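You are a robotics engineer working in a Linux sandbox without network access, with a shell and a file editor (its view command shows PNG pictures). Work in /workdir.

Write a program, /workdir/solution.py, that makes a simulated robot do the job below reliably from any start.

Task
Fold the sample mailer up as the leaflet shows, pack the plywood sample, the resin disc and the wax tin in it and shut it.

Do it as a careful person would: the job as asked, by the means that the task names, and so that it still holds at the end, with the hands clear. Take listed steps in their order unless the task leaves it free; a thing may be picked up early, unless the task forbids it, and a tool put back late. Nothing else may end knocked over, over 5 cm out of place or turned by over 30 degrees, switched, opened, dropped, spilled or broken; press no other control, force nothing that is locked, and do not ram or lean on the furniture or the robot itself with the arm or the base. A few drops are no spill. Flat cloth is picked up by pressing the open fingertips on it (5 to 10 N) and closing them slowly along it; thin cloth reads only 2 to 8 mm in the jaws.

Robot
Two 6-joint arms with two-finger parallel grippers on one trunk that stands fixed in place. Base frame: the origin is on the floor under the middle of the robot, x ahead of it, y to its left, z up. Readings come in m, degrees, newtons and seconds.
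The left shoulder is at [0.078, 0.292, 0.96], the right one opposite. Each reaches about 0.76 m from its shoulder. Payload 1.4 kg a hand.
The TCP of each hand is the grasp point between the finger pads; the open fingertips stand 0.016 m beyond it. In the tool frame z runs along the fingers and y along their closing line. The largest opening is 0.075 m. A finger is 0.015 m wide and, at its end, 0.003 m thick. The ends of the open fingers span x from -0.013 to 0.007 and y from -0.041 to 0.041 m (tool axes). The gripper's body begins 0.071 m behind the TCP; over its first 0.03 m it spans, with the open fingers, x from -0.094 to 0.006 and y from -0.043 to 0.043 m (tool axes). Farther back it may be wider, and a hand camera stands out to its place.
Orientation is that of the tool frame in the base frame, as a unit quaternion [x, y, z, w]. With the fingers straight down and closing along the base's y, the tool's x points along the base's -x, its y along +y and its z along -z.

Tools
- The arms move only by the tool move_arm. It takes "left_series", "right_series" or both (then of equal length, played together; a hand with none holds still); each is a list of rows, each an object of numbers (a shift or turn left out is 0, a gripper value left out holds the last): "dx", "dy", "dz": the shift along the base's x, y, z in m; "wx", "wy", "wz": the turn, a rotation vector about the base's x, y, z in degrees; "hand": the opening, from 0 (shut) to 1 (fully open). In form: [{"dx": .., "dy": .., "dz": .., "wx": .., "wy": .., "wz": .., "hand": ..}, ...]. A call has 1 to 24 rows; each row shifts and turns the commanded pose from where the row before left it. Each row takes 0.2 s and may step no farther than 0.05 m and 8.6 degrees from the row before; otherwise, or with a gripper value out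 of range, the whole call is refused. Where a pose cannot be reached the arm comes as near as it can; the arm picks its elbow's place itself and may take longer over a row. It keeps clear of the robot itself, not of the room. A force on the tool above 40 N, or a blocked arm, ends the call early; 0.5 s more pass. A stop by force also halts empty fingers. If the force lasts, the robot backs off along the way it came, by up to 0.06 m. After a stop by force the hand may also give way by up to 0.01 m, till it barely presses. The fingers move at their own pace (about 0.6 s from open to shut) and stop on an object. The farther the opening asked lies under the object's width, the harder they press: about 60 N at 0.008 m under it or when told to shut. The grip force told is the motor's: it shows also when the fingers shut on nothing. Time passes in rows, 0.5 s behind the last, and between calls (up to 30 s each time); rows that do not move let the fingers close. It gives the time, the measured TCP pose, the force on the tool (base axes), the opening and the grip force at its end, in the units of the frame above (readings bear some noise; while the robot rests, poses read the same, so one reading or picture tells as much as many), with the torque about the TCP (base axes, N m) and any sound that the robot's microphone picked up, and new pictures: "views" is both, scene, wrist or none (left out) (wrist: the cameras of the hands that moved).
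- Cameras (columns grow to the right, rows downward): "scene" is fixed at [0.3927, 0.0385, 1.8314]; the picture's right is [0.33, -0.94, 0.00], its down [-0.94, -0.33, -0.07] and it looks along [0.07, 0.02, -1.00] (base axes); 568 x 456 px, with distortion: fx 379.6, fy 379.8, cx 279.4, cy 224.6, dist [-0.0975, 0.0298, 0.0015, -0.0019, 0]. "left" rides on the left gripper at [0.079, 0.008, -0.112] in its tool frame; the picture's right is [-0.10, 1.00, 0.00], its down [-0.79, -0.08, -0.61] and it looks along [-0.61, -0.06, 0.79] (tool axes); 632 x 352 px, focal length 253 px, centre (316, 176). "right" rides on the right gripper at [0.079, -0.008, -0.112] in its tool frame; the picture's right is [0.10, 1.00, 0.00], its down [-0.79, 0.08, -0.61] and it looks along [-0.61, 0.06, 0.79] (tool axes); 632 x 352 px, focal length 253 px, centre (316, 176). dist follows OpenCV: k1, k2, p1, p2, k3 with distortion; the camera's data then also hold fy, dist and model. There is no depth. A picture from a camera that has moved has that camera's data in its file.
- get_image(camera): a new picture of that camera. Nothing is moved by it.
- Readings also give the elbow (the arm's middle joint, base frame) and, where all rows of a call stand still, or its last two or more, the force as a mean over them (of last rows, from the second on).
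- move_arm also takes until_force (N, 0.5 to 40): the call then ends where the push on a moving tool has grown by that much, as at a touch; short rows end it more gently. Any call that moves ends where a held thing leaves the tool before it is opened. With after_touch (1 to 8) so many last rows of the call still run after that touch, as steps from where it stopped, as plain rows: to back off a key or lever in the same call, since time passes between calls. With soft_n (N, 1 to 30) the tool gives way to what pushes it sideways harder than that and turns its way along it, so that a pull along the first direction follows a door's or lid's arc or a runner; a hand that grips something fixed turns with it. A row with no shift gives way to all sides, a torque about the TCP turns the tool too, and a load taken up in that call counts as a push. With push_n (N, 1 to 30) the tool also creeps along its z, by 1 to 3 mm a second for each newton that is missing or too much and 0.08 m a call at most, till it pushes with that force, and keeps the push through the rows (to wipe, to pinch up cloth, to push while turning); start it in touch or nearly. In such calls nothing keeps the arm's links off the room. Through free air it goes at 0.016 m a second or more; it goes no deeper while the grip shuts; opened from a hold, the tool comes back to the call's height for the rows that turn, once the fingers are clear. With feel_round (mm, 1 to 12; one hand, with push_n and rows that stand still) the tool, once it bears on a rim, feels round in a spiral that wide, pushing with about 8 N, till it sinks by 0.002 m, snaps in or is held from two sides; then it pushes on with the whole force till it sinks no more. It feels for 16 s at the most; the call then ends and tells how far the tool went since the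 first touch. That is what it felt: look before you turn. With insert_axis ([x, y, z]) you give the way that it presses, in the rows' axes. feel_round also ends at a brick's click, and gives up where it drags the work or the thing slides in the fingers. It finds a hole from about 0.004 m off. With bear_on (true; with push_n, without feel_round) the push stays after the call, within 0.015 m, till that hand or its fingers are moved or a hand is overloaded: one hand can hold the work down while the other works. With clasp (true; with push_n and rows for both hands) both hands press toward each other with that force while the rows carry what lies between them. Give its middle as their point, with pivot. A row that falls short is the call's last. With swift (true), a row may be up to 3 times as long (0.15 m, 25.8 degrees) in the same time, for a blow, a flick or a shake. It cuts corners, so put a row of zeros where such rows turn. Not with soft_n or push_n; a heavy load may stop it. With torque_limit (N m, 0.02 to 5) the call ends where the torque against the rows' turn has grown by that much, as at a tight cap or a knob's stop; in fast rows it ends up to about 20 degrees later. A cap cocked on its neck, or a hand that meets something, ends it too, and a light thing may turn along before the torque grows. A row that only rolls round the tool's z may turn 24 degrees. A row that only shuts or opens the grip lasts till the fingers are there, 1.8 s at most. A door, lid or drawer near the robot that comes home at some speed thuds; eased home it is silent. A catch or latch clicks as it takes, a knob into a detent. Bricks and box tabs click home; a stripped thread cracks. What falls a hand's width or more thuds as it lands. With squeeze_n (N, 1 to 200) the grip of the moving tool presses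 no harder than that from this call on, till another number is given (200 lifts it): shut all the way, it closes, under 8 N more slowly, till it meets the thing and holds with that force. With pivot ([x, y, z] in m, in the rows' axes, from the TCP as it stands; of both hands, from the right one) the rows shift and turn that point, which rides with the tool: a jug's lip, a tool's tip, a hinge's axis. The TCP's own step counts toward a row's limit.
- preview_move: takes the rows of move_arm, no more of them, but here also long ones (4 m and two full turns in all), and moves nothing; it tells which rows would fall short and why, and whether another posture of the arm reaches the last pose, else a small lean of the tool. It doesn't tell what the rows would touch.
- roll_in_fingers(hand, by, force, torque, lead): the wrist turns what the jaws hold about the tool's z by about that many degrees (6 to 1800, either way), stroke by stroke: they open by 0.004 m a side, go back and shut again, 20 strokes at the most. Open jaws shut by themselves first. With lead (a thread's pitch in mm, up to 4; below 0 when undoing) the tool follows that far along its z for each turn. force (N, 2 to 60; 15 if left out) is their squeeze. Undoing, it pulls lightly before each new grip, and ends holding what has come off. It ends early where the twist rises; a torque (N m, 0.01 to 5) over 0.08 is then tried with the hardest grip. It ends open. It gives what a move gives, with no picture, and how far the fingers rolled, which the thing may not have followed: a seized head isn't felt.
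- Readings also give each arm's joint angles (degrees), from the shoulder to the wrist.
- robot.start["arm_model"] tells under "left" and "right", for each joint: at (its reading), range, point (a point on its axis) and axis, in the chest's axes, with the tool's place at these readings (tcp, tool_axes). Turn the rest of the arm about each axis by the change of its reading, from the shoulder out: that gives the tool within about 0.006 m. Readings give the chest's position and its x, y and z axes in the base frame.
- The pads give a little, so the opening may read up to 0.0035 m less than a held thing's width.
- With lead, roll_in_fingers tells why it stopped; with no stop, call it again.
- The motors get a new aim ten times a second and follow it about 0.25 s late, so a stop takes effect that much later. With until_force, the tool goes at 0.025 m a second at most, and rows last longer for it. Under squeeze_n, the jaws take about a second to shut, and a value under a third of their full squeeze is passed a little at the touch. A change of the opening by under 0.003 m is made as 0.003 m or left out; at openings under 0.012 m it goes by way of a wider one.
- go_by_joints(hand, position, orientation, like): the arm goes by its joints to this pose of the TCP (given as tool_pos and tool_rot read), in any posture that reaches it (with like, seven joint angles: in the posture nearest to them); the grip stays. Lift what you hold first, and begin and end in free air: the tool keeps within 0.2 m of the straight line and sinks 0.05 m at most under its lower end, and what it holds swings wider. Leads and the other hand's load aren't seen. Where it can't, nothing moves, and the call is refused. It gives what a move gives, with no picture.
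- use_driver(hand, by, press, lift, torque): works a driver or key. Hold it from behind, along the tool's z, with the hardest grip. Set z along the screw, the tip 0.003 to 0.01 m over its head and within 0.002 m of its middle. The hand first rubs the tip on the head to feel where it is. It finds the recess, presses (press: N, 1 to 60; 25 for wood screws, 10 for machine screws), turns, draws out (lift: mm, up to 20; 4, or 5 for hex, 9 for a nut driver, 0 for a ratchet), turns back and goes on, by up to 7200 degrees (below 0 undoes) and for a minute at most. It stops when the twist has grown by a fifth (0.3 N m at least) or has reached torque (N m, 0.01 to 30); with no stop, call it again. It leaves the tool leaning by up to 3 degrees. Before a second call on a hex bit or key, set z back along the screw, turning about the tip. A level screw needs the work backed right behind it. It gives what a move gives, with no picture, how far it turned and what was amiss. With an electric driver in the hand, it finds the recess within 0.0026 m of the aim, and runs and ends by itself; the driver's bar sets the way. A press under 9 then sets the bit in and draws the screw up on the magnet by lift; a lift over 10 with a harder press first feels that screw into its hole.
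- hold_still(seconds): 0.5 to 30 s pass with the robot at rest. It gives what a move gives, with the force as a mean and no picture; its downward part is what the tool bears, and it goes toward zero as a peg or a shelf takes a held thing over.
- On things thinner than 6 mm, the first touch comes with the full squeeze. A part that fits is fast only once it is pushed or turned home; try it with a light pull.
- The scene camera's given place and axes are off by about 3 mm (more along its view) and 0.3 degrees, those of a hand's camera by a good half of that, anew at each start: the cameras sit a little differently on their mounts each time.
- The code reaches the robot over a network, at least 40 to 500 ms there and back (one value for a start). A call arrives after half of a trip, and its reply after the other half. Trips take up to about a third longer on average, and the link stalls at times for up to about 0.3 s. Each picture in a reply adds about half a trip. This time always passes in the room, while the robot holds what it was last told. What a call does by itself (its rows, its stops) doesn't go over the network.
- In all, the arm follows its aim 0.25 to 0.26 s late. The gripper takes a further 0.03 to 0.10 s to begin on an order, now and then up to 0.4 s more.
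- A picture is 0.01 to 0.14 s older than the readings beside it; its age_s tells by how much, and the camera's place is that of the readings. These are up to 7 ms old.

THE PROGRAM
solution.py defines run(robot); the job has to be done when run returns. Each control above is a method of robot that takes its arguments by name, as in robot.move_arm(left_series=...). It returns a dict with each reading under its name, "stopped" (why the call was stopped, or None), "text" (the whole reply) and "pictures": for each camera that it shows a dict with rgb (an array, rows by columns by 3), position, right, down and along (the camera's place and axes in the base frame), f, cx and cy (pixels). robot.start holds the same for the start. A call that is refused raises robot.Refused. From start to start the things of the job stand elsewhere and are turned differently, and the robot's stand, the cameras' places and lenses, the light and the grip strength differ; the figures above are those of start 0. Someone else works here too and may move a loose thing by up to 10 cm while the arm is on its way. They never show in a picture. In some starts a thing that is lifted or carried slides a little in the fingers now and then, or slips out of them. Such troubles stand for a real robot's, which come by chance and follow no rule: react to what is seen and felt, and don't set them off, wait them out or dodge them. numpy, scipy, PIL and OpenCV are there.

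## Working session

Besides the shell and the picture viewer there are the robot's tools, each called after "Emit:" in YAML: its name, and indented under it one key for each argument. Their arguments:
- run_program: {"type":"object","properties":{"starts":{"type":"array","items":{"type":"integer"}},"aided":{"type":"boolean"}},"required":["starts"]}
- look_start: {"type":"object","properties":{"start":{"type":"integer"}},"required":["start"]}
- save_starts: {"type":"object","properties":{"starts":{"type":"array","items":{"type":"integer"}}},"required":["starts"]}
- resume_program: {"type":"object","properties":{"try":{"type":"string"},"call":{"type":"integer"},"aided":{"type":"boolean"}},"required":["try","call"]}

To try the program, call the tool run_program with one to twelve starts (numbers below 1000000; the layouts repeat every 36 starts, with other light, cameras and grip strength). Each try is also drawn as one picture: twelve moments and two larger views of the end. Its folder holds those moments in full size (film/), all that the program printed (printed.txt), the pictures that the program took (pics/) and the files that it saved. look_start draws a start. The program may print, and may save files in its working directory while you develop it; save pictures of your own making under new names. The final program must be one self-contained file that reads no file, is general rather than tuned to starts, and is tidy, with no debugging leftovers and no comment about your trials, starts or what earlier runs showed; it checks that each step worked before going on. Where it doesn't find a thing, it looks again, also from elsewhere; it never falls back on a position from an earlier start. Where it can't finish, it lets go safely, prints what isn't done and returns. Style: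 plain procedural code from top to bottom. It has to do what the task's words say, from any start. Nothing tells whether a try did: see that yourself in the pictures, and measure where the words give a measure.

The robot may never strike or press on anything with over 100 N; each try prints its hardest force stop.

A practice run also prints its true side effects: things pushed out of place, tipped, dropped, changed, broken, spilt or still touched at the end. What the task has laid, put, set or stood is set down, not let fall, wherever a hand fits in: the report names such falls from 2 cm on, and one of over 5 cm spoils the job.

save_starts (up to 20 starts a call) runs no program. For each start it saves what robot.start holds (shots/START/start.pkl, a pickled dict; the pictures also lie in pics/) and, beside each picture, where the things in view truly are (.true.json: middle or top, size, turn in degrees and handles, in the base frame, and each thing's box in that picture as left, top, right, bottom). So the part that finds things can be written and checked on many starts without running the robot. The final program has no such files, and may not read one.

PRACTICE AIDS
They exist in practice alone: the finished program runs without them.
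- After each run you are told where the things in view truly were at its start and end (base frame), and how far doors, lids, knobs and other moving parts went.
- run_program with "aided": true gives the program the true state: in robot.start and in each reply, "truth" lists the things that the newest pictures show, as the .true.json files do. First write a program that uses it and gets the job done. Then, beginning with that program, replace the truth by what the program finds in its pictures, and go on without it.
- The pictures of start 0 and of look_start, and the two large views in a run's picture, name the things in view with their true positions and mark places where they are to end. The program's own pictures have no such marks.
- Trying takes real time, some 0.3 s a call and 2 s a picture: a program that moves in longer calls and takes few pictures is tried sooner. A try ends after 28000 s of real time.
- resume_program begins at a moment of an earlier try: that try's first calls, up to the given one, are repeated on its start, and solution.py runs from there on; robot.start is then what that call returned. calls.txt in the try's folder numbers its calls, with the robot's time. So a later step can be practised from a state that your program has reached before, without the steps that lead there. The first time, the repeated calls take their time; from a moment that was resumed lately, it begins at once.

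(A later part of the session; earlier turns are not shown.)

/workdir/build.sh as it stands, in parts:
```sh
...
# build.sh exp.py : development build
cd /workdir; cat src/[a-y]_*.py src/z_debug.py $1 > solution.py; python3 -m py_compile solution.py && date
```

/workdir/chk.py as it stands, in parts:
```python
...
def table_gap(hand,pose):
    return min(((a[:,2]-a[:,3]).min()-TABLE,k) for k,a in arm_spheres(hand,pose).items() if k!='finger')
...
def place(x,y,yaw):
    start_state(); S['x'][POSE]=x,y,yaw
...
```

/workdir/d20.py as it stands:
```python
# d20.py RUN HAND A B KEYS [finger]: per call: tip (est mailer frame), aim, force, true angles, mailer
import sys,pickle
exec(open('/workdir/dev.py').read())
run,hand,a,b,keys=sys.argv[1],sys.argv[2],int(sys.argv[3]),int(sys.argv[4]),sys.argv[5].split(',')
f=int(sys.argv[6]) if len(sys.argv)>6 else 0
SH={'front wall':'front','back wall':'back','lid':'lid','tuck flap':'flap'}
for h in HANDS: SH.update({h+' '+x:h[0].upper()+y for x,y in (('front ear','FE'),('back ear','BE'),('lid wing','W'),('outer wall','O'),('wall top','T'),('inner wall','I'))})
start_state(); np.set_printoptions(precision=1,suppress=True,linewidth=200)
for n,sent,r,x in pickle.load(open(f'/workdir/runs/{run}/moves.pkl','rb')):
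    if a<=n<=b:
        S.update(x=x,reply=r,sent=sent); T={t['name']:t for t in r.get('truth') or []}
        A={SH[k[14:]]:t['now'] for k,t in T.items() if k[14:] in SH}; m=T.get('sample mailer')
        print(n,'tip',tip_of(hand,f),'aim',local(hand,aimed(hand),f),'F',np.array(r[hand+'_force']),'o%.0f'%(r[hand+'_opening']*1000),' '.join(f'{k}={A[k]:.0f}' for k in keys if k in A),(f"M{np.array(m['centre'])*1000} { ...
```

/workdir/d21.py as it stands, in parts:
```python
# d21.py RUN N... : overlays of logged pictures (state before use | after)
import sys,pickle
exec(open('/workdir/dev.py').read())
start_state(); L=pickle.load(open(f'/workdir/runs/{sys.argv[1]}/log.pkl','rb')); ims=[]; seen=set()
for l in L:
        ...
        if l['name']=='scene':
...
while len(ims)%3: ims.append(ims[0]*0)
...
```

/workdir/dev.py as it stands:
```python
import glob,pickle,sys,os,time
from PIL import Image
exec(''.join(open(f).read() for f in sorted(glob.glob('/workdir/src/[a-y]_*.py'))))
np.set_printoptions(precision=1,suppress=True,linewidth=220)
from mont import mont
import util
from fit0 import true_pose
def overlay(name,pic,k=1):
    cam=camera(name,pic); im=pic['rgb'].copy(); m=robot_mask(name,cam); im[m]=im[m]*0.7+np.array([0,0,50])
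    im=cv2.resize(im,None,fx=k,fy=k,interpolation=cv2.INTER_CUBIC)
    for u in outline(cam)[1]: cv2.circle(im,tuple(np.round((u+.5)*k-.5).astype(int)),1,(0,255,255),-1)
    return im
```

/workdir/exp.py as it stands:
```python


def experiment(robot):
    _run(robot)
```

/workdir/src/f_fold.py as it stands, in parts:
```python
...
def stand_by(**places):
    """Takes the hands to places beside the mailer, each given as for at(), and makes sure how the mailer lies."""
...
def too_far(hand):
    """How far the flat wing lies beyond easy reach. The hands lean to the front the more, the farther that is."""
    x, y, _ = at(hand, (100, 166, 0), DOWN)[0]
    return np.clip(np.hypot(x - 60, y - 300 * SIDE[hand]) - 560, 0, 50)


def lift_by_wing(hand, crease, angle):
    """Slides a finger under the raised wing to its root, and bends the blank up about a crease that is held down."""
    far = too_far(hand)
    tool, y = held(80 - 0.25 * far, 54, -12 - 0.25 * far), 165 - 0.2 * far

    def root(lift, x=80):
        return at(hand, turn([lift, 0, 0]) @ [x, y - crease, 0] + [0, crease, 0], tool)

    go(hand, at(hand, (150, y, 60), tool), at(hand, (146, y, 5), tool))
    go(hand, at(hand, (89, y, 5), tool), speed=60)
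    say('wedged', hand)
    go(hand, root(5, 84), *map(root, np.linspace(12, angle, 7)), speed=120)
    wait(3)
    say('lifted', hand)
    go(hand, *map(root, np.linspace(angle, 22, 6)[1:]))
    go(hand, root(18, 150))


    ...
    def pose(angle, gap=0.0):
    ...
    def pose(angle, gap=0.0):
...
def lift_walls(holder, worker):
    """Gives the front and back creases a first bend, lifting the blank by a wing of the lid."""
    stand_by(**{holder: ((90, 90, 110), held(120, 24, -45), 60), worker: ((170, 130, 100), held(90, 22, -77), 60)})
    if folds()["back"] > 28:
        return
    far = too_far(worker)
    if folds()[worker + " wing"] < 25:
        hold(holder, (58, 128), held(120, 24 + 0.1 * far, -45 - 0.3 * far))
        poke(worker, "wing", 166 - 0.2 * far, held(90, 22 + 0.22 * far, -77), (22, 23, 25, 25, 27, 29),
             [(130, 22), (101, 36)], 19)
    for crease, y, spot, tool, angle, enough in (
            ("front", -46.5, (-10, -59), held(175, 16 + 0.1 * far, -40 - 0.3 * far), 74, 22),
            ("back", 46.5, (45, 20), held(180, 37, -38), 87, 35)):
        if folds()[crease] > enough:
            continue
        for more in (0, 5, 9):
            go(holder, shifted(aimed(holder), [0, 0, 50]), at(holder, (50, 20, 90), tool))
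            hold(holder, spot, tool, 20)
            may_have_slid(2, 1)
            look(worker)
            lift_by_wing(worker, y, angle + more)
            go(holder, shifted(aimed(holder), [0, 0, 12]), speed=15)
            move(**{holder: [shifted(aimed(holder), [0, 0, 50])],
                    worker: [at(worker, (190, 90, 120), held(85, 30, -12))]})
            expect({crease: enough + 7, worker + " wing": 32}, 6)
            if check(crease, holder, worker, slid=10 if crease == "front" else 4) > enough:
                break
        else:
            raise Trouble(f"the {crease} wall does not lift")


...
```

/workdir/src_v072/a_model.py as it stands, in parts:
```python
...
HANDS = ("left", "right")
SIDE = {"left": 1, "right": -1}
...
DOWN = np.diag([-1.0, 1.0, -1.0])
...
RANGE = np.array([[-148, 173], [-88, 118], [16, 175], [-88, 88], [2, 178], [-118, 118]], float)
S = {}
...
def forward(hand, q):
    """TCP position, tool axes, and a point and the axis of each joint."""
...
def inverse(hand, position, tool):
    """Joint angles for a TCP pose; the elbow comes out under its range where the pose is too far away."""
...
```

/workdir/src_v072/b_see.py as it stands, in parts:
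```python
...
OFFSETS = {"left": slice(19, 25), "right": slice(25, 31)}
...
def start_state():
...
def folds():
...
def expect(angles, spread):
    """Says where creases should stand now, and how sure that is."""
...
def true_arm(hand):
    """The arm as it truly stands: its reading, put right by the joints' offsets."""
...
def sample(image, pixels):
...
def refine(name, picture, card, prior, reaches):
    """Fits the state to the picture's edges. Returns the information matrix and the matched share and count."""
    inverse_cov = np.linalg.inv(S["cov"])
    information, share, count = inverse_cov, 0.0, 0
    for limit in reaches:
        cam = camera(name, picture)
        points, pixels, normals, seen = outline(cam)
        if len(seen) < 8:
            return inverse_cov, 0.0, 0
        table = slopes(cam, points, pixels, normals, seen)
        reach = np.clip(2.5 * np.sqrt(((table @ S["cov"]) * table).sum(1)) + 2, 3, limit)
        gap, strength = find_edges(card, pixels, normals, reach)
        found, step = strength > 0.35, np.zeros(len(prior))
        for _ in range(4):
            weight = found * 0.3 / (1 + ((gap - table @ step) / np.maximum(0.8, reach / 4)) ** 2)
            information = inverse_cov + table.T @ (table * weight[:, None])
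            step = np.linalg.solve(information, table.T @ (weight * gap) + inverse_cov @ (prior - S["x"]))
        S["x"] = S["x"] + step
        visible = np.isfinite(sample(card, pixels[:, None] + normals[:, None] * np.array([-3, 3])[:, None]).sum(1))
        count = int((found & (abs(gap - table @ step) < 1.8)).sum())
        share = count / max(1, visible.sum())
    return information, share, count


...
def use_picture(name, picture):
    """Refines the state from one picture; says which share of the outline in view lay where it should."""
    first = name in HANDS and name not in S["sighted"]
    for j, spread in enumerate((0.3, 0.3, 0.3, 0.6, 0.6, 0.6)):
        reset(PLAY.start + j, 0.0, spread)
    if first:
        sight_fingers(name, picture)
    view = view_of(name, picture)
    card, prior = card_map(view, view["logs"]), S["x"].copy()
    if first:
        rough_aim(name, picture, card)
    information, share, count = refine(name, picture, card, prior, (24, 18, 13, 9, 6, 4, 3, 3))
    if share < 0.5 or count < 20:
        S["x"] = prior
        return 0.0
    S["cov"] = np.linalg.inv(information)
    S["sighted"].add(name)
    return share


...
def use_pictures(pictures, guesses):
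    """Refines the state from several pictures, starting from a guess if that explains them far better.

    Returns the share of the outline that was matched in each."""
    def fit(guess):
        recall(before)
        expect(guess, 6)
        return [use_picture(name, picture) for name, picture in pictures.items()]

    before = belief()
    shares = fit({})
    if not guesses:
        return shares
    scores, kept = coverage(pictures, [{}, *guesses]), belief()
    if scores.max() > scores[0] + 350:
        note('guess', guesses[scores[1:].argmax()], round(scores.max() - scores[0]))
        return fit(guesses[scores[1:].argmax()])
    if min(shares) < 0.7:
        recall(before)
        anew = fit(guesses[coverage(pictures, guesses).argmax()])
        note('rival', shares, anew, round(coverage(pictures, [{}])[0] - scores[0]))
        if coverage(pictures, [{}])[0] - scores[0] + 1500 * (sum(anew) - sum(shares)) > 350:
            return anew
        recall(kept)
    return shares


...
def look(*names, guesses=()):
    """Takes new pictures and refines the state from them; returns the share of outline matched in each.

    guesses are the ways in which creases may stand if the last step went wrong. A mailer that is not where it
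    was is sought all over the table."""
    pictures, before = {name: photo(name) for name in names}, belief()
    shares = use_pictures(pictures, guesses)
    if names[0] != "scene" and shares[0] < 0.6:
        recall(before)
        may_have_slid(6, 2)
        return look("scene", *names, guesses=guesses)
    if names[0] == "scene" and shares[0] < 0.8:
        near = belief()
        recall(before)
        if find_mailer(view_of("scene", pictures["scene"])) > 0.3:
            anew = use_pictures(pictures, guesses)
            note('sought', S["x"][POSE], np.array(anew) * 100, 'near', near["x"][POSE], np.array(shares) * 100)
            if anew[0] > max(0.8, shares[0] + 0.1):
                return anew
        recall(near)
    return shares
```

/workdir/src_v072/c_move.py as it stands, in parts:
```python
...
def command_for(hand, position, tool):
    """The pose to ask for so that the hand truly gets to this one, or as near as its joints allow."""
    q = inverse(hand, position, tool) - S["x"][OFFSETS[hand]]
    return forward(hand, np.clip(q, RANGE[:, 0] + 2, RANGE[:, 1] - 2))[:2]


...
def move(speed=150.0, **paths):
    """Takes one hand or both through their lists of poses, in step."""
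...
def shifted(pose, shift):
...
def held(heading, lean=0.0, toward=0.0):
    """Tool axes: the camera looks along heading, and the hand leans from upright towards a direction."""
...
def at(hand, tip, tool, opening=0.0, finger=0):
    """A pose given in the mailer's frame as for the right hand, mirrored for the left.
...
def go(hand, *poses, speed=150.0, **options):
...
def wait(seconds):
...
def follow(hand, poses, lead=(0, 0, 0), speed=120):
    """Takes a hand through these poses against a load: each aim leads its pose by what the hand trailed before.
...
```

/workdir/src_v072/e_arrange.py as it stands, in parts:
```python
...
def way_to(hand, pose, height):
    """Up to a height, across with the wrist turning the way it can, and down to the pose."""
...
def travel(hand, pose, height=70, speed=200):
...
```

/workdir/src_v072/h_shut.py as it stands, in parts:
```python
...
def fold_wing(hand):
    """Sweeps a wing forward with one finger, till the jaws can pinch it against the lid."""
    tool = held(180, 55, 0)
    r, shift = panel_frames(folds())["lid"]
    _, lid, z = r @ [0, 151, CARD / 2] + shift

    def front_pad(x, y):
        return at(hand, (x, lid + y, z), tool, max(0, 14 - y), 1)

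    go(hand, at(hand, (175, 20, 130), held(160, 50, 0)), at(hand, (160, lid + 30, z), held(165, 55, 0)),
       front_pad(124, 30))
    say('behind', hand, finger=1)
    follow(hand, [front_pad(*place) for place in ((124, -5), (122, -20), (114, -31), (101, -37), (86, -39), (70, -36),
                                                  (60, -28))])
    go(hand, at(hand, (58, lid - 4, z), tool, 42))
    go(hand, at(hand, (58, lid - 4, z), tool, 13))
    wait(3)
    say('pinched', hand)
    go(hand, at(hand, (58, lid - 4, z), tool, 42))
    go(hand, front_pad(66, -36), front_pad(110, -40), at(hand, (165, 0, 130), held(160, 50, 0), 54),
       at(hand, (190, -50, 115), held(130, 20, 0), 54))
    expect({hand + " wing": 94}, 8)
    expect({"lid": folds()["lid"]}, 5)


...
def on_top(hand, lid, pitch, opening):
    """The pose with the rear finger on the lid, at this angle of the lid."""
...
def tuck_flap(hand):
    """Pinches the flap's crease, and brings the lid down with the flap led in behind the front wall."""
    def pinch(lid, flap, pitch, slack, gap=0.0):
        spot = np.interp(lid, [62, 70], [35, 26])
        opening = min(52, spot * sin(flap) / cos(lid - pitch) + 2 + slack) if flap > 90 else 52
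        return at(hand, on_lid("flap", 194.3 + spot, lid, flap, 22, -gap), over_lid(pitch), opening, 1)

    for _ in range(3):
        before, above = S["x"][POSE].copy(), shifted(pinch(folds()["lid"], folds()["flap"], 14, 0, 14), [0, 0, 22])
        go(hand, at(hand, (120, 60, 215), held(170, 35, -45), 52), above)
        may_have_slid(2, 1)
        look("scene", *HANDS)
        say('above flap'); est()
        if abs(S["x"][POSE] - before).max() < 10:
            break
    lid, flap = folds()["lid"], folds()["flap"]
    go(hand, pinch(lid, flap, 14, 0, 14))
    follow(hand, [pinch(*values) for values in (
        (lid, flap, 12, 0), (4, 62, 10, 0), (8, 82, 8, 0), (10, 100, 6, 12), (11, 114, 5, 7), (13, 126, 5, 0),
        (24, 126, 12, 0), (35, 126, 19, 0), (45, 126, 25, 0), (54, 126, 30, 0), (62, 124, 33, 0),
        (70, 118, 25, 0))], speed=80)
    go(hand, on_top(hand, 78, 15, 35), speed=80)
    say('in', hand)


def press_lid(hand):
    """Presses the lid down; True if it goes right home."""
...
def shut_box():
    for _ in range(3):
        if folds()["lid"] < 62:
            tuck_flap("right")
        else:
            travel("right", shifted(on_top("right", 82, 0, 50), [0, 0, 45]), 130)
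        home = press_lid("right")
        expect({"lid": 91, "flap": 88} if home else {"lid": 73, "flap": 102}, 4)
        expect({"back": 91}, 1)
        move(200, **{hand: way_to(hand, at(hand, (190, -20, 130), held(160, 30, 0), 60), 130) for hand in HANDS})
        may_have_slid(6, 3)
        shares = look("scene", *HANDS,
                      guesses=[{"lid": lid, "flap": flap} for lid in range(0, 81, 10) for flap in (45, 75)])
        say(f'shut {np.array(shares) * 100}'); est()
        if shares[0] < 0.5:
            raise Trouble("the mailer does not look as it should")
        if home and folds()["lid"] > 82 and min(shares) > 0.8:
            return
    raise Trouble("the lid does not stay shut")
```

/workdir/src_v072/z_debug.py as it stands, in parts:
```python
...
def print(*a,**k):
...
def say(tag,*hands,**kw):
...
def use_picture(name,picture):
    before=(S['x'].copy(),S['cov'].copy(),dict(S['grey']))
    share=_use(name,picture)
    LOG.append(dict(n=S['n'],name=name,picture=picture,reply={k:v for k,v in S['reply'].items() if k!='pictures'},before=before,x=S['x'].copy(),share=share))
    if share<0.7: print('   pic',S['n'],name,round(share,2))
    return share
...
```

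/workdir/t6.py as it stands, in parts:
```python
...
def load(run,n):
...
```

```bash
cd /workdir && python3 d20.py 072_start48 right 684 699 RW,lid,back 1 | cut -c1-200; python3 d20.py 072_start47 right 715 750 RW,lid,back 1 | cut -c1-200 | grep -B3 -A4 "RW=16[0-9]" | head -20
```

```text
685 tip [121.4  73.7 106.4] aim [124.   77.  105.7] F [-3.6  0.1 -0.8] o0 RW=-1 lid=2 back=89 M[421.  22. 742.] -92 t0
686 tip [122.4  40.9 106.6] aim [124.   42.  105.7] F [ 6.2 -0.2 -1. ] o19 RW=7 back=90 M[421.  22. 742.] -92 t1
687 tip [121.6  31.6 106.2] aim [123.2  28.  104.9] F [ 5.5 -1.2  0.4] o34 RW=13 back=91 M[421.  22. 742.] -92 t1
688 tip [116.3  17.4 103.6] aim [115.5  13.5 104.1] F [ 0.5 -1.3  0. ] o44 RW=37 back=91 M[421.  22. 743.] -92 t2
689 tip [102.1   4.6 104. ] aim [100.6   6.8 105.3] F [ 3.8 -0.4 -1.1] o51 RW=76 back=91 M[421.  22. 742.] -92 t1
690 tip [ 85.5   3.3 105.6] aim [ 84.6   9.4 106.4] F [-3.4 -1.4  0. ] o54 RW=102 lid=4 M[421.  22. 742.] -92 t0
691 tip [ 70.1   9.2 105.3] aim [ 69.   15.8 106.3] F [-4.4 -2.8  0.2] o50 RW=124 lid=3 M[421.  22. 741.] -92 t0
692 tip [ 60.3  19.1 105.8] aim [ 59.   25.4 106.7] F [-4.2 -2.8  0. ] o42 RW=141 lid=2 M[421.  22. 742.] -92 t0
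693 tip [ 57.9  16.4 104.4] aim [ 58.   22.  105.7] F [ 5.7  0.7 -1.8] o42 RW=141 lid=2 M[421.  22. 741.] -92 t0
694 tip [ 57.8  32.3 104.5] aim [ 58.   36.5 105.7] F [ 0.  -1.   0.6] o13 RW=165 lid=4 M[421.  22. 742.] -92 t0
695 tip [ 57.8  32.5 104.5] aim [ 58.   36.5 105.7] F [-0.6 -1.1  0.5] o13 RW=165 lid=4 M[421.  22. 742.] -92 t0
696 tip [ 57.5  16.6 104.9] aim [ 58.   22.  105.7] F [ 0.6 -0.4 -0.4] o42 RW=144 lid=3 M[421.  22. 742.] -92 t0
697 tip [168.2 -70.4 123. ] aim [170.6 -67.4 122.1] F [-1.9 -0.1  0.2] o54 RW=82 lid=2 back=90 M[421.  22. 742.] -92 t0
721 tip [ 68.8   8.7 107.4] aim [ 65.9  14.  110.6] F [-4.8 -2.2 -0.2] o50 RW=122 lid=2 M[414.   2. 742.] -92 t0
722 tip [ 59.5  18.5 106.7] aim [ 57.   23.7 109.3] F [-3.  -2.3  0.7] o42 RW=140 lid=1 M[414.   2. 742.] -92 t0
723 tip [ 60.2  17.  103.6] aim [ 58.   21.7 105.8] F [ 0.5 -0.7  1.8] o42 RW=138 lid=1 M[414.   2. 742.] -92 t0
724 tip [ 59.9  33.  103.3] aim [ 58.   36.2 105.8] F [0.9 0.4 0.5] o13 RW=162 lid=3 M[414.   2. 742.] -92 t0
725 tip [ 59.9  33.1 103.3] aim [ 58.   36.2 105.8] F [ 0.1 -0.2  1.1] o13 RW=162 lid=3 M[414.   2. 742.] -92 t0
726 tip [ 59.8  18.6 103.2] aim [ 58.   21.7 105.8] F [ 0.8 -0.3  0.3] o42 RW=142 lid=2 M[414.   2. 742.] -92 t0
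727 tip [169.9 -70.5 120.6] aim [170.6 -67.4 122.1] F [ 2.8 -0.6 -0.1] o54 RW=93 lid=2 back=90 M[414.   2. 742.] -92 t0
730 tip [170.  -69.1 120.5] aim [170.8 -66.2 122.1] F [-1.2 -0.6  0.3] o54 RW=93 lid=2 back=90 M[414.   2. 742.] -92 t0
731 tip [170.  -69.  120.5] aim [170.8 -66.2 122.1] F [-2.  -0.9 -1. ] o54 RW=93 lid=2 back=90 M[414.   2. 741.] -92 t0
```

```bash
cd /workdir && cat t14.py; for r in runs/07[02]_start* runs/069_start*; do python3 - $r <<'E'
import sys,re
t=open(sys.argv[1]+'/debug.txt').read()
a=[int(x) for x in re.findall(r'#(\d+) \S+ above flap',t)]; b=re.findall(r'#(\d+) \S+ in R \[([^\]]*)\].*? lid=([-\d.]+)',t)
print(sys.argv[1][5:],[(int(n)-max(x for x in a if x<int(n)),l) for n,p,l in b],end='; ')
E
done
```

```text
# t14.py RUN... : replays the looks with guesses offline
import re
exec(open('/workdir/dev.py').read())
note=lambda *a:print('      ',*a)
start_state()
for run in sys.argv[1:]:
    L=pickle.load(open(f'/workdir/runs/{run}/log.pkl','rb'))
    for line in open(f'/workdir/runs/{run}/debug.txt'):
        m=re.match(r'#(\d+) \S+ (check (front|back|flap|\w+ wing|\w+ \w+ ear)|shut) ',line)
        if not m: continue
        ls=[l for l in L if l['n']==int(m[1]) and 'share' in l]
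        if not ls: continue
        pics={}
        for l in ls: pics.setdefault(l['name'],l['picture'])
        if min(l['share'] for l in ls[:len(pics)])>=0.7: continue
        S.update(x=ls[0]['before'][0].copy(),cov=ls[0]['before'][1].copy(),grey=ls[0]['before'][2],reply=ls[0]['reply'],sighted=set(HANDS))
        if m[2]=='shut': g=[{"lid": lid, "flap": flap} for lid in range(0, 81, 10) for flap in (45, 75)]; c='lid'; expect({'back':91},1)
        else: c=m[3]; g=[{c:a} for a in range(0,111,10)]
        sh=use_pictures(pics,g)
        ab=''.join(w[0] for w in c.split()).upper() if ' ' in c else c
        print(run,m[1],m[2],np.round(sh,2)*100,'est %.0f'%folds()[c],'true',re.findall(ab+r'=([-\d.]+)',line),S['x'][POSE],flush=True)
070_start22 [(14, '72.5')]; 070_start23 [(14, '69.3')]; 070_start25 [(14, '68.5')]; 070_start26 [(14, '72.1')]; 070_start28 [(14, '74.9')]; 070_start29 [(14, '71.7')]; 070_start31 [(14, '71.1')]; 070_start32 [(14, '71.6')]; 070_start42 [(14, '71.1')]; 070_start53 []; 070_start63 [(14, '68.5')]; 070_start71 []; 072_start107 [(14, '71.0')]; 072_start33 []; 072_start34 [(14, '73.1')]; 072_start36 [(14, '72.6')]; 072_start45 []; 072_start47 [(14, '72.3')]; 072_start48 [(12, '31.2'), (6, '50.3'), (14, '29.9'), (14, '75.0'), (14, '85.4'), (14, '85.8')]; 072_start52 [(14, '72.7')]; 072_start54 [(14, '69.4')]; 072_start56 [(14, '71.8')]; 072_start57 [(14, '72.3')]; 072_start89 [(14, '70.1')]; 069_start37 [(13, '68.1')]; 069_start38 [(13, '66.9')]; 069_start40 [(13, '67.3')]; 069_start42 [(13, '66.5')]; 069_start44 [(13, '70.5')]; 069_start46 [(13, '67.6')]; 069_start49 [(13, '66.2')]; 069_start50 [(13, '68.2')]; 069_start53 [(13, '66.9')]; 069_start55 [(13, '65.4')]; 069_start63 []; 069_start71 [(11, '1.5'), (13, '-0.3')]; 
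```

```bash
cd /workdir && python3 d21.py 072_start89 879 907 && python3 d20.py 072_start48 right 735 764 lid,flap,RW 1 | cut -c1-170
```

```text
736 tip [ 19.9  37.5 184.5] aim [ 22.   40.1 185.5] F [6.5 5.5 2.2] o52 lid=-2 flap=43 RW=82 M[421.  21. 741.] -92 t0
737 tip [ 20.   28.6 176.4] aim [ 22.   29.5 176.4] F [6.3 5.3 2.1] o52 lid=0 flap=45 RW=82 M[421.  21. 741.] -92 t0
738 tip [ 20.4  11.4 166.1] aim [ 23.6   9.8 164.3] F [3.8 3.  3. ] o52 lid=6 flap=56 RW=82 M[421.  21. 741.] -92 t0
739 tip [ 20.8  -3.7 149.3] aim [ 24.8  -3.8 147.1] F [3.4 4.1 4.3] o52 lid=13 flap=77 RW=82 M[421.  21. 741.] -92 t0
740 tip [ 22.1  -6.  139.1] aim [ 25.7  -4.7 133.7] F [-3.1 -2.3  4.2] o49 lid=16 flap=91 RW=82 M[421.  21. 741.] -92 t0
741 tip [ 22.3  -6.3 129.2] aim [ 25.6  -1.3 122.6] F [-3.  -1.5  6.1] o41 lid=19 flap=107 RW=82 M[421.  21. 741.] -92 t0
742 tip [ 22.7   0.9 119.5] aim [ 25.3   4.6 114.2] F [3.3 5.  5.6] o28 lid=16 flap=130 RW=82 M[421.  22. 741.] -92 t0
743 tip [ 21.1  -2.6 110.2] aim [ 24.7  -5.9 105.4] F [3.1 3.1 5.3] o29 lid=18 flap=137 RW=82 M[421.  22. 741.] -92 t0
744 tip [ 19.8 -10.7 102.4] aim [ 25.4 -20.1  94.1] F [4.5 4.3 4.1] o30 lid=26 flap=137 RW=82 M[421.  22. 741.] -92 t0
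745 tip [ 18.8 -14.6  93.5] aim [ 26.9 -31.6  80.2] F [3.5 1.7 6.6] o31 lid=30 flap=139 RW=85 M[421.  22. 741.] -92 t0
746 tip [ 18.3 -18.5  90. ] aim [ 29.1 -41.8  68.8] F [3.3 0.7 9.1] o33 lid=31 flap=140 RW=85 M[420.  22. 743.] -92 t2
747 tip [ 16.6 -16.2  82.2] aim [ 22.  -48.4  63.2] F [ 2.5 -3.8 13.2] o35 lid=31 flap=141 RW=85 M[420.  22. 741.] -92 t0
748 tip [ 15.9 -25.5  73.8] aim [ 22.  -66.   61.7] F [ 3.3 -1.3 12.8] o51 lid=29 flap=126 RW=85 M[420.  22. 741.] -92 t0
749 tip [ 15.9 -25.3  72.7] aim [ 22.  -66.   60.7] F [ 3.5 -2.8 13.1] o51 lid=30 flap=126 RW=85 M[420.  22. 741.] -92 t0
750 tip [ 15.9 -24.9  70.8] aim [ 22.  -66.   57.5] F [ 4.5 -2.9 14.1] o51 lid=31 flap=128 RW=85 M[420.  22. 741.] -92 t0
751 tip [ 15.4 -24.4  68.4] aim [ 22.  -66.   54.5] F [ 4.5 -1.8 16.6] o51 lid=31 flap=129 RW=85 M[420.  22. 741.] -92 t0
752 tip [ 14.9 -23.2  66.1] aim [ 22.  -66.   52.1] F [ 5.5 -1.  15.9] o51 lid=31 flap=130 RW=85 M[420.  22. 741.] -92 t0
753 tip [ 14.3 -22.4  64.4] aim [ 22.  -66.   49.6] F [ 3.5 -2.5 17.1] o51 lid=31 flap=130 RW=86 M[420.  22. 741.] -92 t0
754 tip [ 14.  -21.7  62.2] aim [ 22.  -66.   47.4] F [ 4.4 -2.3 16.7] o51 lid=32 flap=131 RW=86 M[420.  22. 741.] -92 t0
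755 tip [ 13.4 -20.9  59.9] aim [ 22.  -66.   45.1] F [ 5.1 -2.9 17.5] o51 lid=32 flap=131 RW=86 M[420.  22. 741.] -92 t0
756 tip [ 13.5 -20.5  57.9] aim [ 22.  -66.   42.9] F [ 5.6 -2.1 17.1] o51 lid=32 flap=132 RW=86 M[420.  22. 741.] -92 t0
757 tip [ 12.8 -18.7  56. ] aim [ 22.  -66.   40.7] F [ 4.8 -1.7 17.8] o51 lid=32 flap=133 RW=86 M[420.  22. 741.] -92 t0
758 tip [ 12.7 -18.8  54.5] aim [ 22.  -66.   38.7] F [ 4.9 -2.5 17.3] o51 lid=32 flap=133 RW=86 M[420.  22. 741.] -92 t0
759 tip [ 12.3 -16.8  52.3] aim [ 22.  -66.   36.5] F [ 4.9 -2.5 18. ] o51 lid=28 flap=130 RW=86 M[420.  22. 741.] -92 t0
760 tip [ 12.3 -17.1  51.5] aim [ 22.  -66.   34.5] F [ 4.9 -5.  20. ] o51 lid=28 flap=130 RW=86 M[420.  22. 741.] -92 t0
761 tip [ 12.4 -17.2  51.5] aim [ 22.  -66.   34.5] F [ 4.1 -3.7 20.4] o51 lid=28 flap=130 RW=86 M[420.  22. 741.] -92 t0
762 tip [ 20.9 -66.1  82.4] aim [ 22.  -66.   84.5] F [-0.3  0.1 -0.2] o51 lid=8 flap=120 RW=86 M[361.  15. 742.] -92 t1
763 tip [179.4 -49.4 137.4] aim [181.1 -48.2 135.1] F [ 3.4  0.1 -0.4] o60 lid=8 flap=85 RW=86 M[ 374. -135.  747.] -99 t7
```

View /workdir/v/a.png

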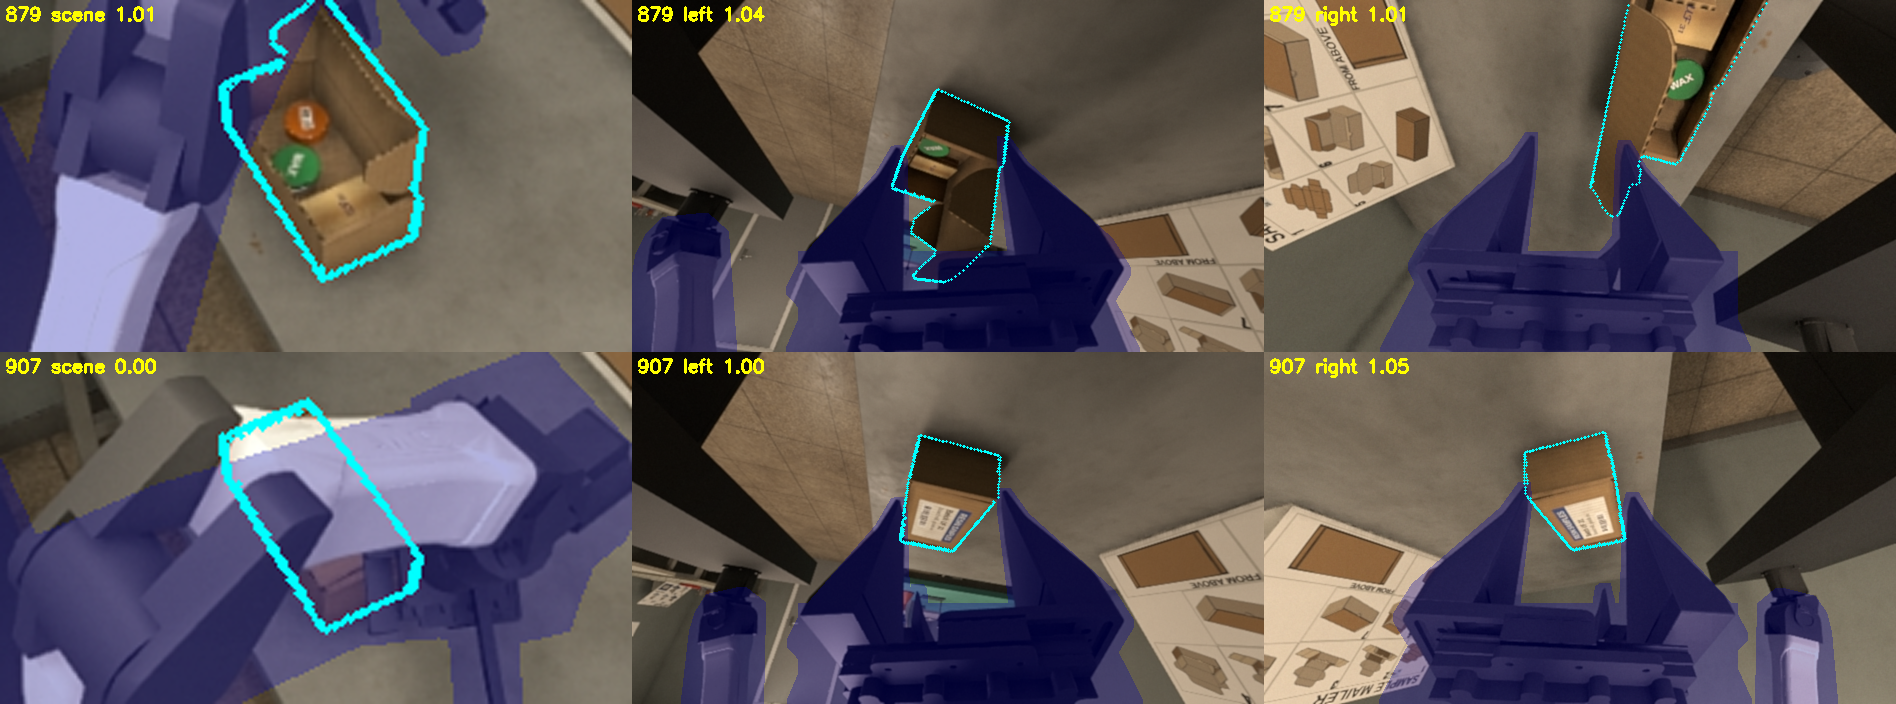

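```bash
cd /workdir && python3 - <<'E'
def sub(p,a,b,n=1):
    s=open(p).read(); assert s.count(a)>=1,(p,a); assert n!=1 or s.count(a)==1,(p,a,s.count(a)); open(p,'w').write(s.replace(a,b))
sub('src/c_move.py','''    q = inverse(hand, position, tool) - S["x"][OFFSETS[hand]]
    return forward(hand, np.clip(q, RANGE[:, 0] + 2, RANGE[:, 1] - 2))[:2]
''','''    outward = (position - [60, 300 * SIDE[hand], 0]) * [1, 1, 0]
    for back in range(0, 90, 2):
        q = inverse(hand, position - back * outward / np.linalg.norm(outward), tool) - S["x"][OFFSETS[hand]]
        if q[2] > RANGE[2, 0] + 8:
            break
    return forward(hand, np.clip(q, RANGE[:, 0] + 2, RANGE[:, 1] - 2))[:2]
''')
p='src/f_fold.py'
sub(p,'''    return np.clip(np.hypot(x - 60, y - 300 * SIDE[hand]) - 560, 0, 50)''','''    return np.clip(1.1 * (np.hypot(x - 60, y - 300 * SIDE[hand]) - 542), 0, 100)''')
sub(p,'''165 - 0.2 * far

''','''165 - 0.13 * far

''')
sub(p,'''    go(hand, at(hand, (150, y, 60), tool), at(hand, (146, y, 5), tool))
    go(hand, at(hand, (89, y, 5), tool), speed=60)
    say('wedged', hand)
    go(hand, root(5, 84), *map(root, np.linspace(12, angle, 7)), speed=120)
    wait(3)
    say('lifted', hand)
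    go(hand, *map(root, np.linspace(angle, 22, 6)[1:]))
    go(hand, root(18, 150))
''','''    if go(hand, at(hand, (150, y, 60), tool), at(hand, (146, y, 5), tool)) and go(hand, root(2, 89), speed=60):
        say('wedged', hand)
        go(hand, root(5, 84), *map(root, np.linspace(12, angle, 7)), speed=120)
        wait(3)
        say('lifted', hand)
        go(hand, *map(root, np.linspace(angle, 22, 6)[1:]))
    go(hand, root(18, 150))
'''.replace("go(hand, root(2, 89), speed=60)","go(hand, wedged, speed=60)").replace("    if go(hand, at(hand, (150","    wedged = at(hand, (89, y, 5), tool)\n    if go(hand, at(hand, (150"))
sub(p,'held(120, 24 + 0.1 * far, -45 - 0.3 * far)','held(120, 24 + 0.06 * far, -45 - 0.2 * far)')
sub(p,'166 - 0.2 * far, held(90, 22 + 0.22 * far, -77)','166 - 0.13 * far, held(90, 22 + 0.14 * far, -77)')
sub(p,'held(175, 16 + 0.1 * far, -40 - 0.3 * far)','held(175, 16 + 0.08 * far, -40 - 0.2 * far)')
sub(p,'held(180, 37, -38)','held(180, 35, -25)')
p='src/b_see.py'
sub(p,'''Returns the information matrix and the matched share and count."""
    inverse_cov = np.linalg.inv(S["cov"])
    information, share, count = inverse_cov, 0.0, 0
''','''

    Returns the information matrix, the number of outline points that are matched, and which are not hidden."""
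    inverse_cov = np.linalg.inv(S["cov"])
''')
sub(p,'''"""Fits the state to the picture's edges. \n''','''"""Fits the state to the picture's edges.\n''')
sub(p,'''            return inverse_cov, 0.0, 0
''','''            return inverse_cov, 0, np.zeros(1)
''')
sub(p,'''        visible = np.isfinite(sample(card, pixels[:, None] + normals[:, None] * np.array([-3, 3])[:, None]).sum(1))
        count = int((found & (abs(gap - table @ step) < 1.8)).sum())
        share = count / max(1, visible.sum())
    return information, share, count
''','''    visible = np.isfinite(sample(card, pixels[:, None] + normals[:, None] * np.array([-3, 3])[:, None]).sum(1))
    return information, (found & (abs(gap - table @ step) < 1.8)).sum(), visible
''')
sub(p,'''    """Refines the state from one picture; says which share of the outline in view lay where it should."""''','''    """Refines the state from one picture; says which share of the outline lay where it should, None if hidden."""''')
sub(p,'''    information, share, count = refine(name, picture, card, prior, (24, 18, 13, 9, 6, 4, 3, 3))
    if share < 0.5 or count < 20:
        S["x"] = prior
        return 0.0
''','''    information, count, visible = refine(name, picture, card, prior, (24, 18, 13, 9, 6, 4, 3, 3))
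    share = count / max(1, visible.sum())
    if visible.mean() < 0.3 and share < 0.8 or count < 20 or share < 0.5:
        S["x"] = prior
        return None if visible.mean() < 0.3 else 0.0
''')
sub(p,'''    Returns the share of the outline that was matched in each."""''','''    Returns the share of the outline that was matched in each picture that has it in view."""''')
sub(p,'''        return [use_picture(name, picture) for name, picture in pictures.items()]
''','''        matched = [use_picture(name, picture) for name, picture in pictures.items()]
        return [share for share in matched if share is not None] or [0.0]
''')
sub(p,'''"""Takes new pictures and refines the state from them; returns the share of outline matched in each.''','''"""Takes new pictures and refines the state from them, as use_pictures does.''')
sub('src/z_debug.py',"if share<0.7: print('   pic',S['n'],name,round(share,2))","if share is None or share<0.7: print('   pic',S['n'],name,share and round(share,2))")
p='src/h_shut.py'
sub(p,'''    go(hand, at(hand, (58, lid - 4, z), tool, 42))
    go(hand, front_pad(66, -36), front_pad(110, -40), at(hand, (165, 0, 130), held(160, 50, 0), 54),
       at(hand, (190, -50, 115), held(130, 20, 0), 54))
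''','''    go(hand, at(hand, (58, lid - 4, z), tool, 42))
    go(hand, front_pad(62, -54))
    go(hand, front_pad(115, -54), at(hand, (170, 5, 130), held(160, 50, 0), 68),
       at(hand, (190, -50, 115), held(130, 20, 0), 54))
''')
sub(p,'''    """Pinches the flap's crease, and brings the lid down with the flap led in behind the front wall."""''','''    """Pinches the flap's crease, and brings the lid down with the flap led in behind the front wall.

    Where the lid is blocked, the hand goes back the way it came, and the result is False."""''')
sub(p,'''    go(hand, pinch(lid, flap, 14, 0, 14))
    follow(hand, [pinch(*values) for values in (
        (lid, flap, 12, 0), (4, 62, 10, 0), (8, 82, 8, 0), (10, 100, 6, 12), (11, 114, 5, 7), (13, 126, 5, 0),
        (24, 126, 12, 0), (35, 126, 19, 0), (45, 126, 25, 0), (54, 126, 30, 0), (62, 124, 33, 0),
        (70, 118, 25, 0))], speed=80)
    go(hand, on_top(hand, 78, 15, 35), speed=80)
    say('in', hand)
''','''    way = [pinch(*values) for values in (
        (lid, flap, 14, 0, 14), (lid, flap, 12, 0), (4, 62, 10, 0), (8, 82, 8, 0), (10, 100, 6, 12), (11, 114, 5, 7),
        (13, 126, 5, 0), (24, 126, 12, 0), (35, 126, 19, 0), (45, 126, 25, 0), (54, 126, 30, 0), (62, 124, 33, 0),
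        (70, 118, 25, 0))]
    go(hand, way[0])
    if not follow(hand, way[1:], speed=80):
        reached = np.argmin([np.linalg.norm(pose[0] - true_arm(hand)[0]) for pose in way])
        if reached < len(way) - 2:
            go(hand, *way[reached::-1], above, speed=80)
            say('blocked', hand)
            return False
    go(hand, on_top(hand, 78, 15, 35), speed=80)
    say('in', hand)
    return True
''')
sub(p,'''        if folds()["lid"] < 62:
            tuck_flap("right")
        else:
            travel("right", shifted(on_top("right", 82, 0, 50), [0, 0, 45]), 130)
        home = press_lid("right")
        expect({"lid": 91, "flap": 88} if home else {"lid": 73, "flap": 102}, 4)
        expect({"back": 91}, 1)
        move(200, **{hand: way_to(hand, at(hand, (190, -20, 130), held(160, 30, 0), 60), 130) for hand in HANDS})
''','''        if folds()["lid"] > 62:
            travel("right", shifted(on_top("right", 82, 0, 50), [0, 0, 45]), 130)
        tucked = folds()["lid"] > 62 or tuck_flap("right")
        home = tucked and press_lid("right")
        expect({"lid": 91 if home else 73 if tucked else 8, "flap": 102 if tucked and not home else 88}, 4)
        expect({"back": 91}, 1)
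        move(200, **{hand: way_to(hand, at(hand, (190, -20, 130), held(160, 30, 0), 60), 130) for hand in HANDS})
''')
E
sed -n '/^def refine/,/^def rough_aim/p' src/b_see.py; ./build.sh exp.py; sed -i 's/{l\[.share.\]:.2f}/{l["share"] or 0:.2f}/; s/f"{l\[.n.\]} {l\[.name.\]} {l\["share"\] or 0:.2f}"/"%d %s %s"%(l["n"],l["name"],l["share"] and round(l["share"],2))/' d21.py
cat > t17.py <<'E'
# t17.py RUN... : replays all pictures whose share was low
exec(open('/workdir/dev.py').read())
start_state()
_r=refine
def refine(*a):
    global V
    o=_r(*a); V=o[1:]; return o
for run in sys.argv[1:]:
    seen=set(); out=''
    for l in pickle.load(open(f'/workdir/runs/{run}/log.pkl','rb')):
        if 'share' not in l or (l['n'],l['name']) in seen: continue
        seen.add((l['n'],l['name']))
        if (l['share'] or 0)>=0.8: continue
        S.update(x=l['before'][0].copy(),cov=l['before'][1].copy(),grey=l['before'][2],reply=l['reply'],sighted=set(HANDS))
        s=use_picture(l['name'],l['picture']); out+=f" [{l['n']} {l['name'][0]} {s and round(s,2)} v{V[1].mean():.2f} n{V[0]}]"
    print(run,out,flush=True)
E
python3 t17.py 072_start89 070_start53 072_start107 072_start57 072_start36 072_start52 072_start47 072_start56
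```

```text
def refine(name, picture, card, prior, reaches):
    """Fits the state to the picture's edges.

    Returns the information matrix, the number of outline points that are matched, and which are not hidden."""
    inverse_cov = np.linalg.inv(S["cov"])
    for limit in reaches:
        cam = camera(name, picture)
        points, pixels, normals, seen = outline(cam)
        if len(seen) < 8:
            return inverse_cov, 0, np.zeros(1)
        table = slopes(cam, points, pixels, normals, seen)
        reach = np.clip(2.5 * np.sqrt(((table @ S["cov"]) * table).sum(1)) + 2, 3, limit)
        gap, strength = find_edges(card, pixels, normals, reach)
        found, step = strength > 0.35, np.zeros(len(prior))
        for _ in range(4):
            weight = found * 0.3 / (1 + ((gap - table @ step) / np.maximum(0.8, reach / 4)) ** 2)
            information = inverse_cov + table.T @ (table * weight[:, None])
            step = np.linalg.solve(information, table.T @ (weight * gap) + inverse_cov @ (prior - S["x"]))
        S["x"] = S["x"] + step
    visible = np.isfinite(sample(card, pixels[:, None] + normals[:, None] * np.array([-3, 3])[:, None]).sum(1))
    return information, (found & (abs(gap - table @ step) < 1.8)).sum(), visible


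def rough_aim(name, picture, card):
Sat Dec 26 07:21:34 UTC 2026
072_start89  [156 r 0.6 v0.48 n56] [158 r 0.6 v0.49 n57] [169 r 0.63 v0.32 n36] [179 s 0.66 v0.47 n107] [235 r 0.68 v0.74 n96] [281 l 0.78 v1.00 n144] [285 s 0.79 v0.45 n121] [299 l 0.75 v0.88 n91] [299 r 0.73 v0.84 n82] [303 l 0.72 v0.70 n169] [336 s 0.69 v0.44 n130] [439 r 0.79 v1.00 n115] [581 l 0.76 v0.89 n156] [625 s None v0.09 n18] [635 s None v0.10 n20] [786 s None v0.23 n53] [842 s None v0.00 n2] [849 s None v0.17 n51] [907 s None v0.22 n27] [925 s None v0.22 n25]
070_start53  [158 r 0.78 v0.33 n43] [212 r 0.7 v0.75 n99] [256 l 0.78 v0.70 n186] [330 l 0.74 v1.00 n134] [394 r 0.79 v1.00 n116] [408 r 0.69 v0.87 n117] [760 s None v0.03 n13] [825 s None v0.03 n15]
072_start107  [242 r 0.73 v0.47 n53] [277 r 0.68 v0.66 n113] [354 r 0.71 v0.79 n110] [374 r 0.77 v0.74 n109] [406 l 0.79 v0.67 n181] [423 r 0.78 v0.88 n94] [427 l 0.68 v0.68 n156] [427 r 0.7 v0.64 n137] [443 r 0.78 v0.88 n94] [447 l 0.67 v0.68 n155] [447 r 0.69 v0.64 n136] [483 l 0.79 v0.77 n266] [513 r 0.73 v0.83 n124] [520 l 0.71 v0.70 n157] [524 l 0.8 v1.00 n133] [524 r 0.79 v0.95 n162] [568 r 0.78 v1.00 n143] [591 r 0.79 v1.00 n114] [611 r 0.76 v0.90 n164] [1033 r 0.8 v0.88 n128]
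072_start57  [8 l 0.72 v0.57 n145] [8 r 0.71 v0.40 n101] [11 r 0.71 v0.32 n80] [88 s 0.0 v0.60 n47] [89 l 0.77 v0.70 n137] [105 r 0.77 v0.99 n102] [143 r 0.66 v0.65 n65] [237 l 0.8 v1.00 n146] [258 r 0.7 v0.61 n132] [260 r 0.77 v0.79 n134] [330 l 0.78 v0.99 n139] [367 l 0.77 v0.85 n118] [395 r 0.8 v1.00 n114] [409 r 0.77 v0.88 n129] [415 l 0.79 v1.00 n180] [640 s 0.76 v0.47 n141]
072_start36  [92 s 0.0 v0.84 n67] [182 r 0.76 v0.75 n107] [201 r 0.75 v0.71 n97] [231 r 0.78 v0.62 n148] [327 l 0.79 v1.00 n107]
072_start52  [8 r 0.74 v0.48 n123] [11 r 0.76 v0.48 n127] [230 r 0.78 v0.63 n151] [304 l 0.79 v1.00 n146] [327 l 0.79 v1.00 n110] [341 l 0.78 v0.86 n116]
072_start47  [8 l 0.75 v0.55 n147] [11 l 0.76 v0.48 n132] [210 r 0.79 v0.63 n154] [280 l 0.77 v1.00 n136] [296 l 0.72 v1.00 n126] [296 r 0.79 v0.93 n178] [317 l 0.79 v1.00 n109]
072_start56  [228 l 0.77 v0.86 n88] [228 r 0.63 v0.88 n76] [305 l 0.79 v1.00 n135] [340 l 0.79 v0.85 n116] [367 r 0.76 v1.00 n111]
```

```bash
cd /workdir && (python3 mock.py 412 10 -94 -s1 -p > /tmp/m1 2>&1 & python3 mock.py 462 -10 -96 -e358 -s1 -p > /tmp/m2 2>&1; wait); cut -c1-330 /tmp/m1 /tmp/m2;  (python3 mock.py 385 0 -90 -s78 > /tmp/m1 2>&1 & python3 mock.py 385 0 -90 -s1 -p > /tmp/m2 2>&1; wait); cut -c1-330 /tmp/m1 /tmp/m2; cat > k9.py <<'E'
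exec(open('chk.py').read())
def say(*a,**k): pass
h='left'
for X,Y,W in ((385,0,-90),(397,0,-90),(410,0,-90),(415,10,-94),(425,0,-90),(425,10,-99),(440,0,-90),(460,0,-90),(462,-10,-96),(475,-20,-98)):
    place(X,Y,W); far=too_far(h)
    tool, y = held(80 - 0.25 * far, 54, -12 - 0.25 * far), 165 - 0.13 * far
    e=min(inverse(h,*at(h,p,tool)[:2])[2] for p in ((146,y,5),(89,y,5)))
    t2=held(90, 22 + 0.14 * far, -77); e2=min(inverse(h,*at(h,(x,166-0.13*far,2),t2,60,-1)[:2])[2] for x in (143,112))
    t3=held(120, 24 + 0.06 * far, -45 - 0.2 * far); e3=inverse('right',*at('right',(58,128,0),t3)[:2])[2]
    print(X,Y,W,f'far {far:.0f}: {e:.0f} {e2:.0f} {e3:.0f}', 'table',table_gap(h,at(h,(146,y,2),tool)), 'stand', inverse(h,*at(h,(170,130,100), held(90, 22, -77))[:2])[2].round(), inverse(h,*at(h,(190,90,120), held(85, 30, -12))[:2])[2].round())
E
python3 k9.py
```

```text
stage 1
   lift_walls:1590 {'r lid/finger': -1}
   poke:1348 {'l lid/finger': 1}
   lift_walls>poke:1351 {'l lid/finger': 2, 'l left wing/finger': -1}
   lift_walls>poke:1354 {'hands finger-body': 27}
   lift_walls:1600 {'r front/finger': -1}
   lift_walls>lift_by_wing:1395 {'l left wing/finger': -1, 'l lid/finger': 2}
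   lift_walls:1604 {'r front/finger': -1}
   lift_walls>lift_by_wing:1397 {'l left wing/finger': -1}
mock ok, sim time 72
stage 1
   lift_walls>stand_by:1268 {'l j3': 9}
   lift_walls:1590 {'r lid/finger': -1}
   poke:1348 {'l lid/finger': 2}
   lift_walls>poke:1351 {'l left wing/finger': -1, 'l lid/finger': 3}
   lift_walls>poke:1354 {'hands finger-body': 26}
   lift_walls:1600 {'r front/finger': -1}
   lift_walls>lift_by_wing:1395 {'l left wing/finger': -1, 'l lid/finger': 1}
   lift_walls>lift_by_wing:1397 {'hands cam-yawmotor': 27, 'l left wing/finger': -1}
   lift_walls>lift_by_wing:1400 {'hands cam-yawmotor': 28}
   lift_walls:1604 {'r front/finger': -1}
   lift_walls:1605 {'l j4': 9}
mock ok, sim time 71
stage 7
stage 8
mock ok, sim time 604
stage 1
   lift_walls:1590 {'r lid/finger': -1}
   poke:1348 {'l lid/finger': 1}
   lift_walls>poke:1351 {'l lid/finger': 1, 'l left wing/finger': -1}
   lift_walls>poke:1354 {'hands finger-body': 26}
   lift_walls:1600 {'r front/finger': -1}
   lift_walls>lift_by_wing:1395 {'l left wing/finger': -1, 'l lid/finger': 2}
   lift_walls>lift_by_wing:1397 {'hands finger-yawmotor': 27, 'l left wing/finger': -1}
   lift_walls:1604 {'r front/finger': -1}
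mock ok, sim time 72
385 0 -90 far 0: 66 66 78 table (np.float64(15.436987676583271), 'body') stand 85.0 80.0
397 0 -90 far 0: 59 61 73 table (np.float64(15.436987676583271), 'body') stand 81.0 76.0
410 0 -90 far 12: 60 59 70 table (np.float64(15.436987676583271), 'body') stand 76.0 70.0
415 10 -94 far 25: 49 59 72 table (np.float64(15.436987676583271), 'body') stand 68.0 56.0
425 0 -90 far 28: 61 58 66 table (np.float64(15.436987676583271), 'body') stand 69.0 63.0
425 10 -99 far 49: 39 57 76 table (np.float64(15.436987676583271), 'body') stand 54.0 14.0
440 0 -90 far 43: 62 56 61 table (np.float64(15.436987676583271), 'body') stand 62.0 54.0
460 0 -90 far 64: 63 54 55 table (np.float64(15.436987676583271), 'body') stand 51.0 39.0
462 -10 -96 far 86: 55 52 66 table (np.float64(15.436987676583271), 'body') stand 25.0 14.0
475 -20 -98 far 100: 47 44 66 table (np.float64(15.436987676583271), 'body') stand 14.0 14.0
```

```bash
cd /workdir && python3 - <<'E'
def sub(p,a,b,n=1):
    s=open(p).read(); assert s.count(a)>=1,(p,a); assert n!=1 or s.count(a)==1,(p,a,s.count(a)); open(p,'w').write(s.replace(a,b))
p='src/f_fold.py'
sub(p,'''    x, y, _ = at(hand, (100, 166, 0), DOWN)[0]
    return np.clip(1.1 * (np.hypot(x - 60, y - 300 * SIDE[hand]) - 542), 0, 100)''','''    x, y, _ = at(hand, (240, 136, 0), DOWN)[0]
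    return np.clip(np.hypot(x - 60, y - 300 * SIDE[hand]) - 477, 0, 100)''')
sub(p,'''    stand_by(**{holder: ((90, 90, 110), held(120, 24, -45), 60), worker: ((170, 130, 100), held(90, 22, -77), 60)})
''','''    stand_by(**{holder: ((90, 90, 110), held(120, 24, -45), 60),
                worker: ((170, 130 - 0.4 * too_far(worker), 100), held(90, 22, -77), 60)})
''')
sub(p,'(190, 90, 120), held(85, 30, -12)','(190, 90 - 0.6 * too_far(worker), 120), held(85, 30, -12)')
E
sed -i 's/(170,130,100)/(170,130-.4*far,100)/; s/(190,90,120)/(190,90-.6*far,120)/' k9.py; python3 k9.py; ./build.sh exp.py; python3 mock.py 462 -10 -96 -e358 -s1 | cut -c1-200
```

```text
385 0 -90 far 0: 66 66 78 table (np.float64(15.436987676583271), 'body') stand 85.0 80.0
397 0 -90 far 0: 59 61 73 table (np.float64(15.436987676583271), 'body') stand 81.0 76.0
410 0 -90 far 13: 60 59 70 table (np.float64(15.436987676583271), 'body') stand 78.0 73.0
415 10 -94 far 34: 56 62 73 table (np.float64(15.436987676583271), 'body') stand 74.0 67.0
425 0 -90 far 27: 61 58 66 table (np.float64(15.436987676583271), 'body') stand 74.0 71.0
425 10 -99 far 65: 53 64 78 table (np.float64(15.436987676583271), 'body') stand 68.0 57.0
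440 0 -90 far 42: 61 56 61 table (np.float64(15.436987676583271), 'body') stand 70.0 68.0
460 0 -90 far 62: 62 53 54 table (np.float64(15.436987676583271), 'body') stand 65.0 64.0
462 -10 -96 far 92: 58 55 67 table (np.float64(15.436987676583271), 'body') stand 58.0 54.0
475 -20 -98 far 100: 47 44 66 table (np.float64(15.436987676583271), 'body') stand 45.0 40.0
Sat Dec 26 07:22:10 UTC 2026
stage 1
   lift_walls>poke:1354 {'hands finger-body': 26}
   lift_walls>lift_by_wing:1397 {'hands cam-yawmotor': 24}
   lift_walls>lift_by_wing:1400 {'hands cam-yawmotor': 25}
mock ok, sim time 71
```

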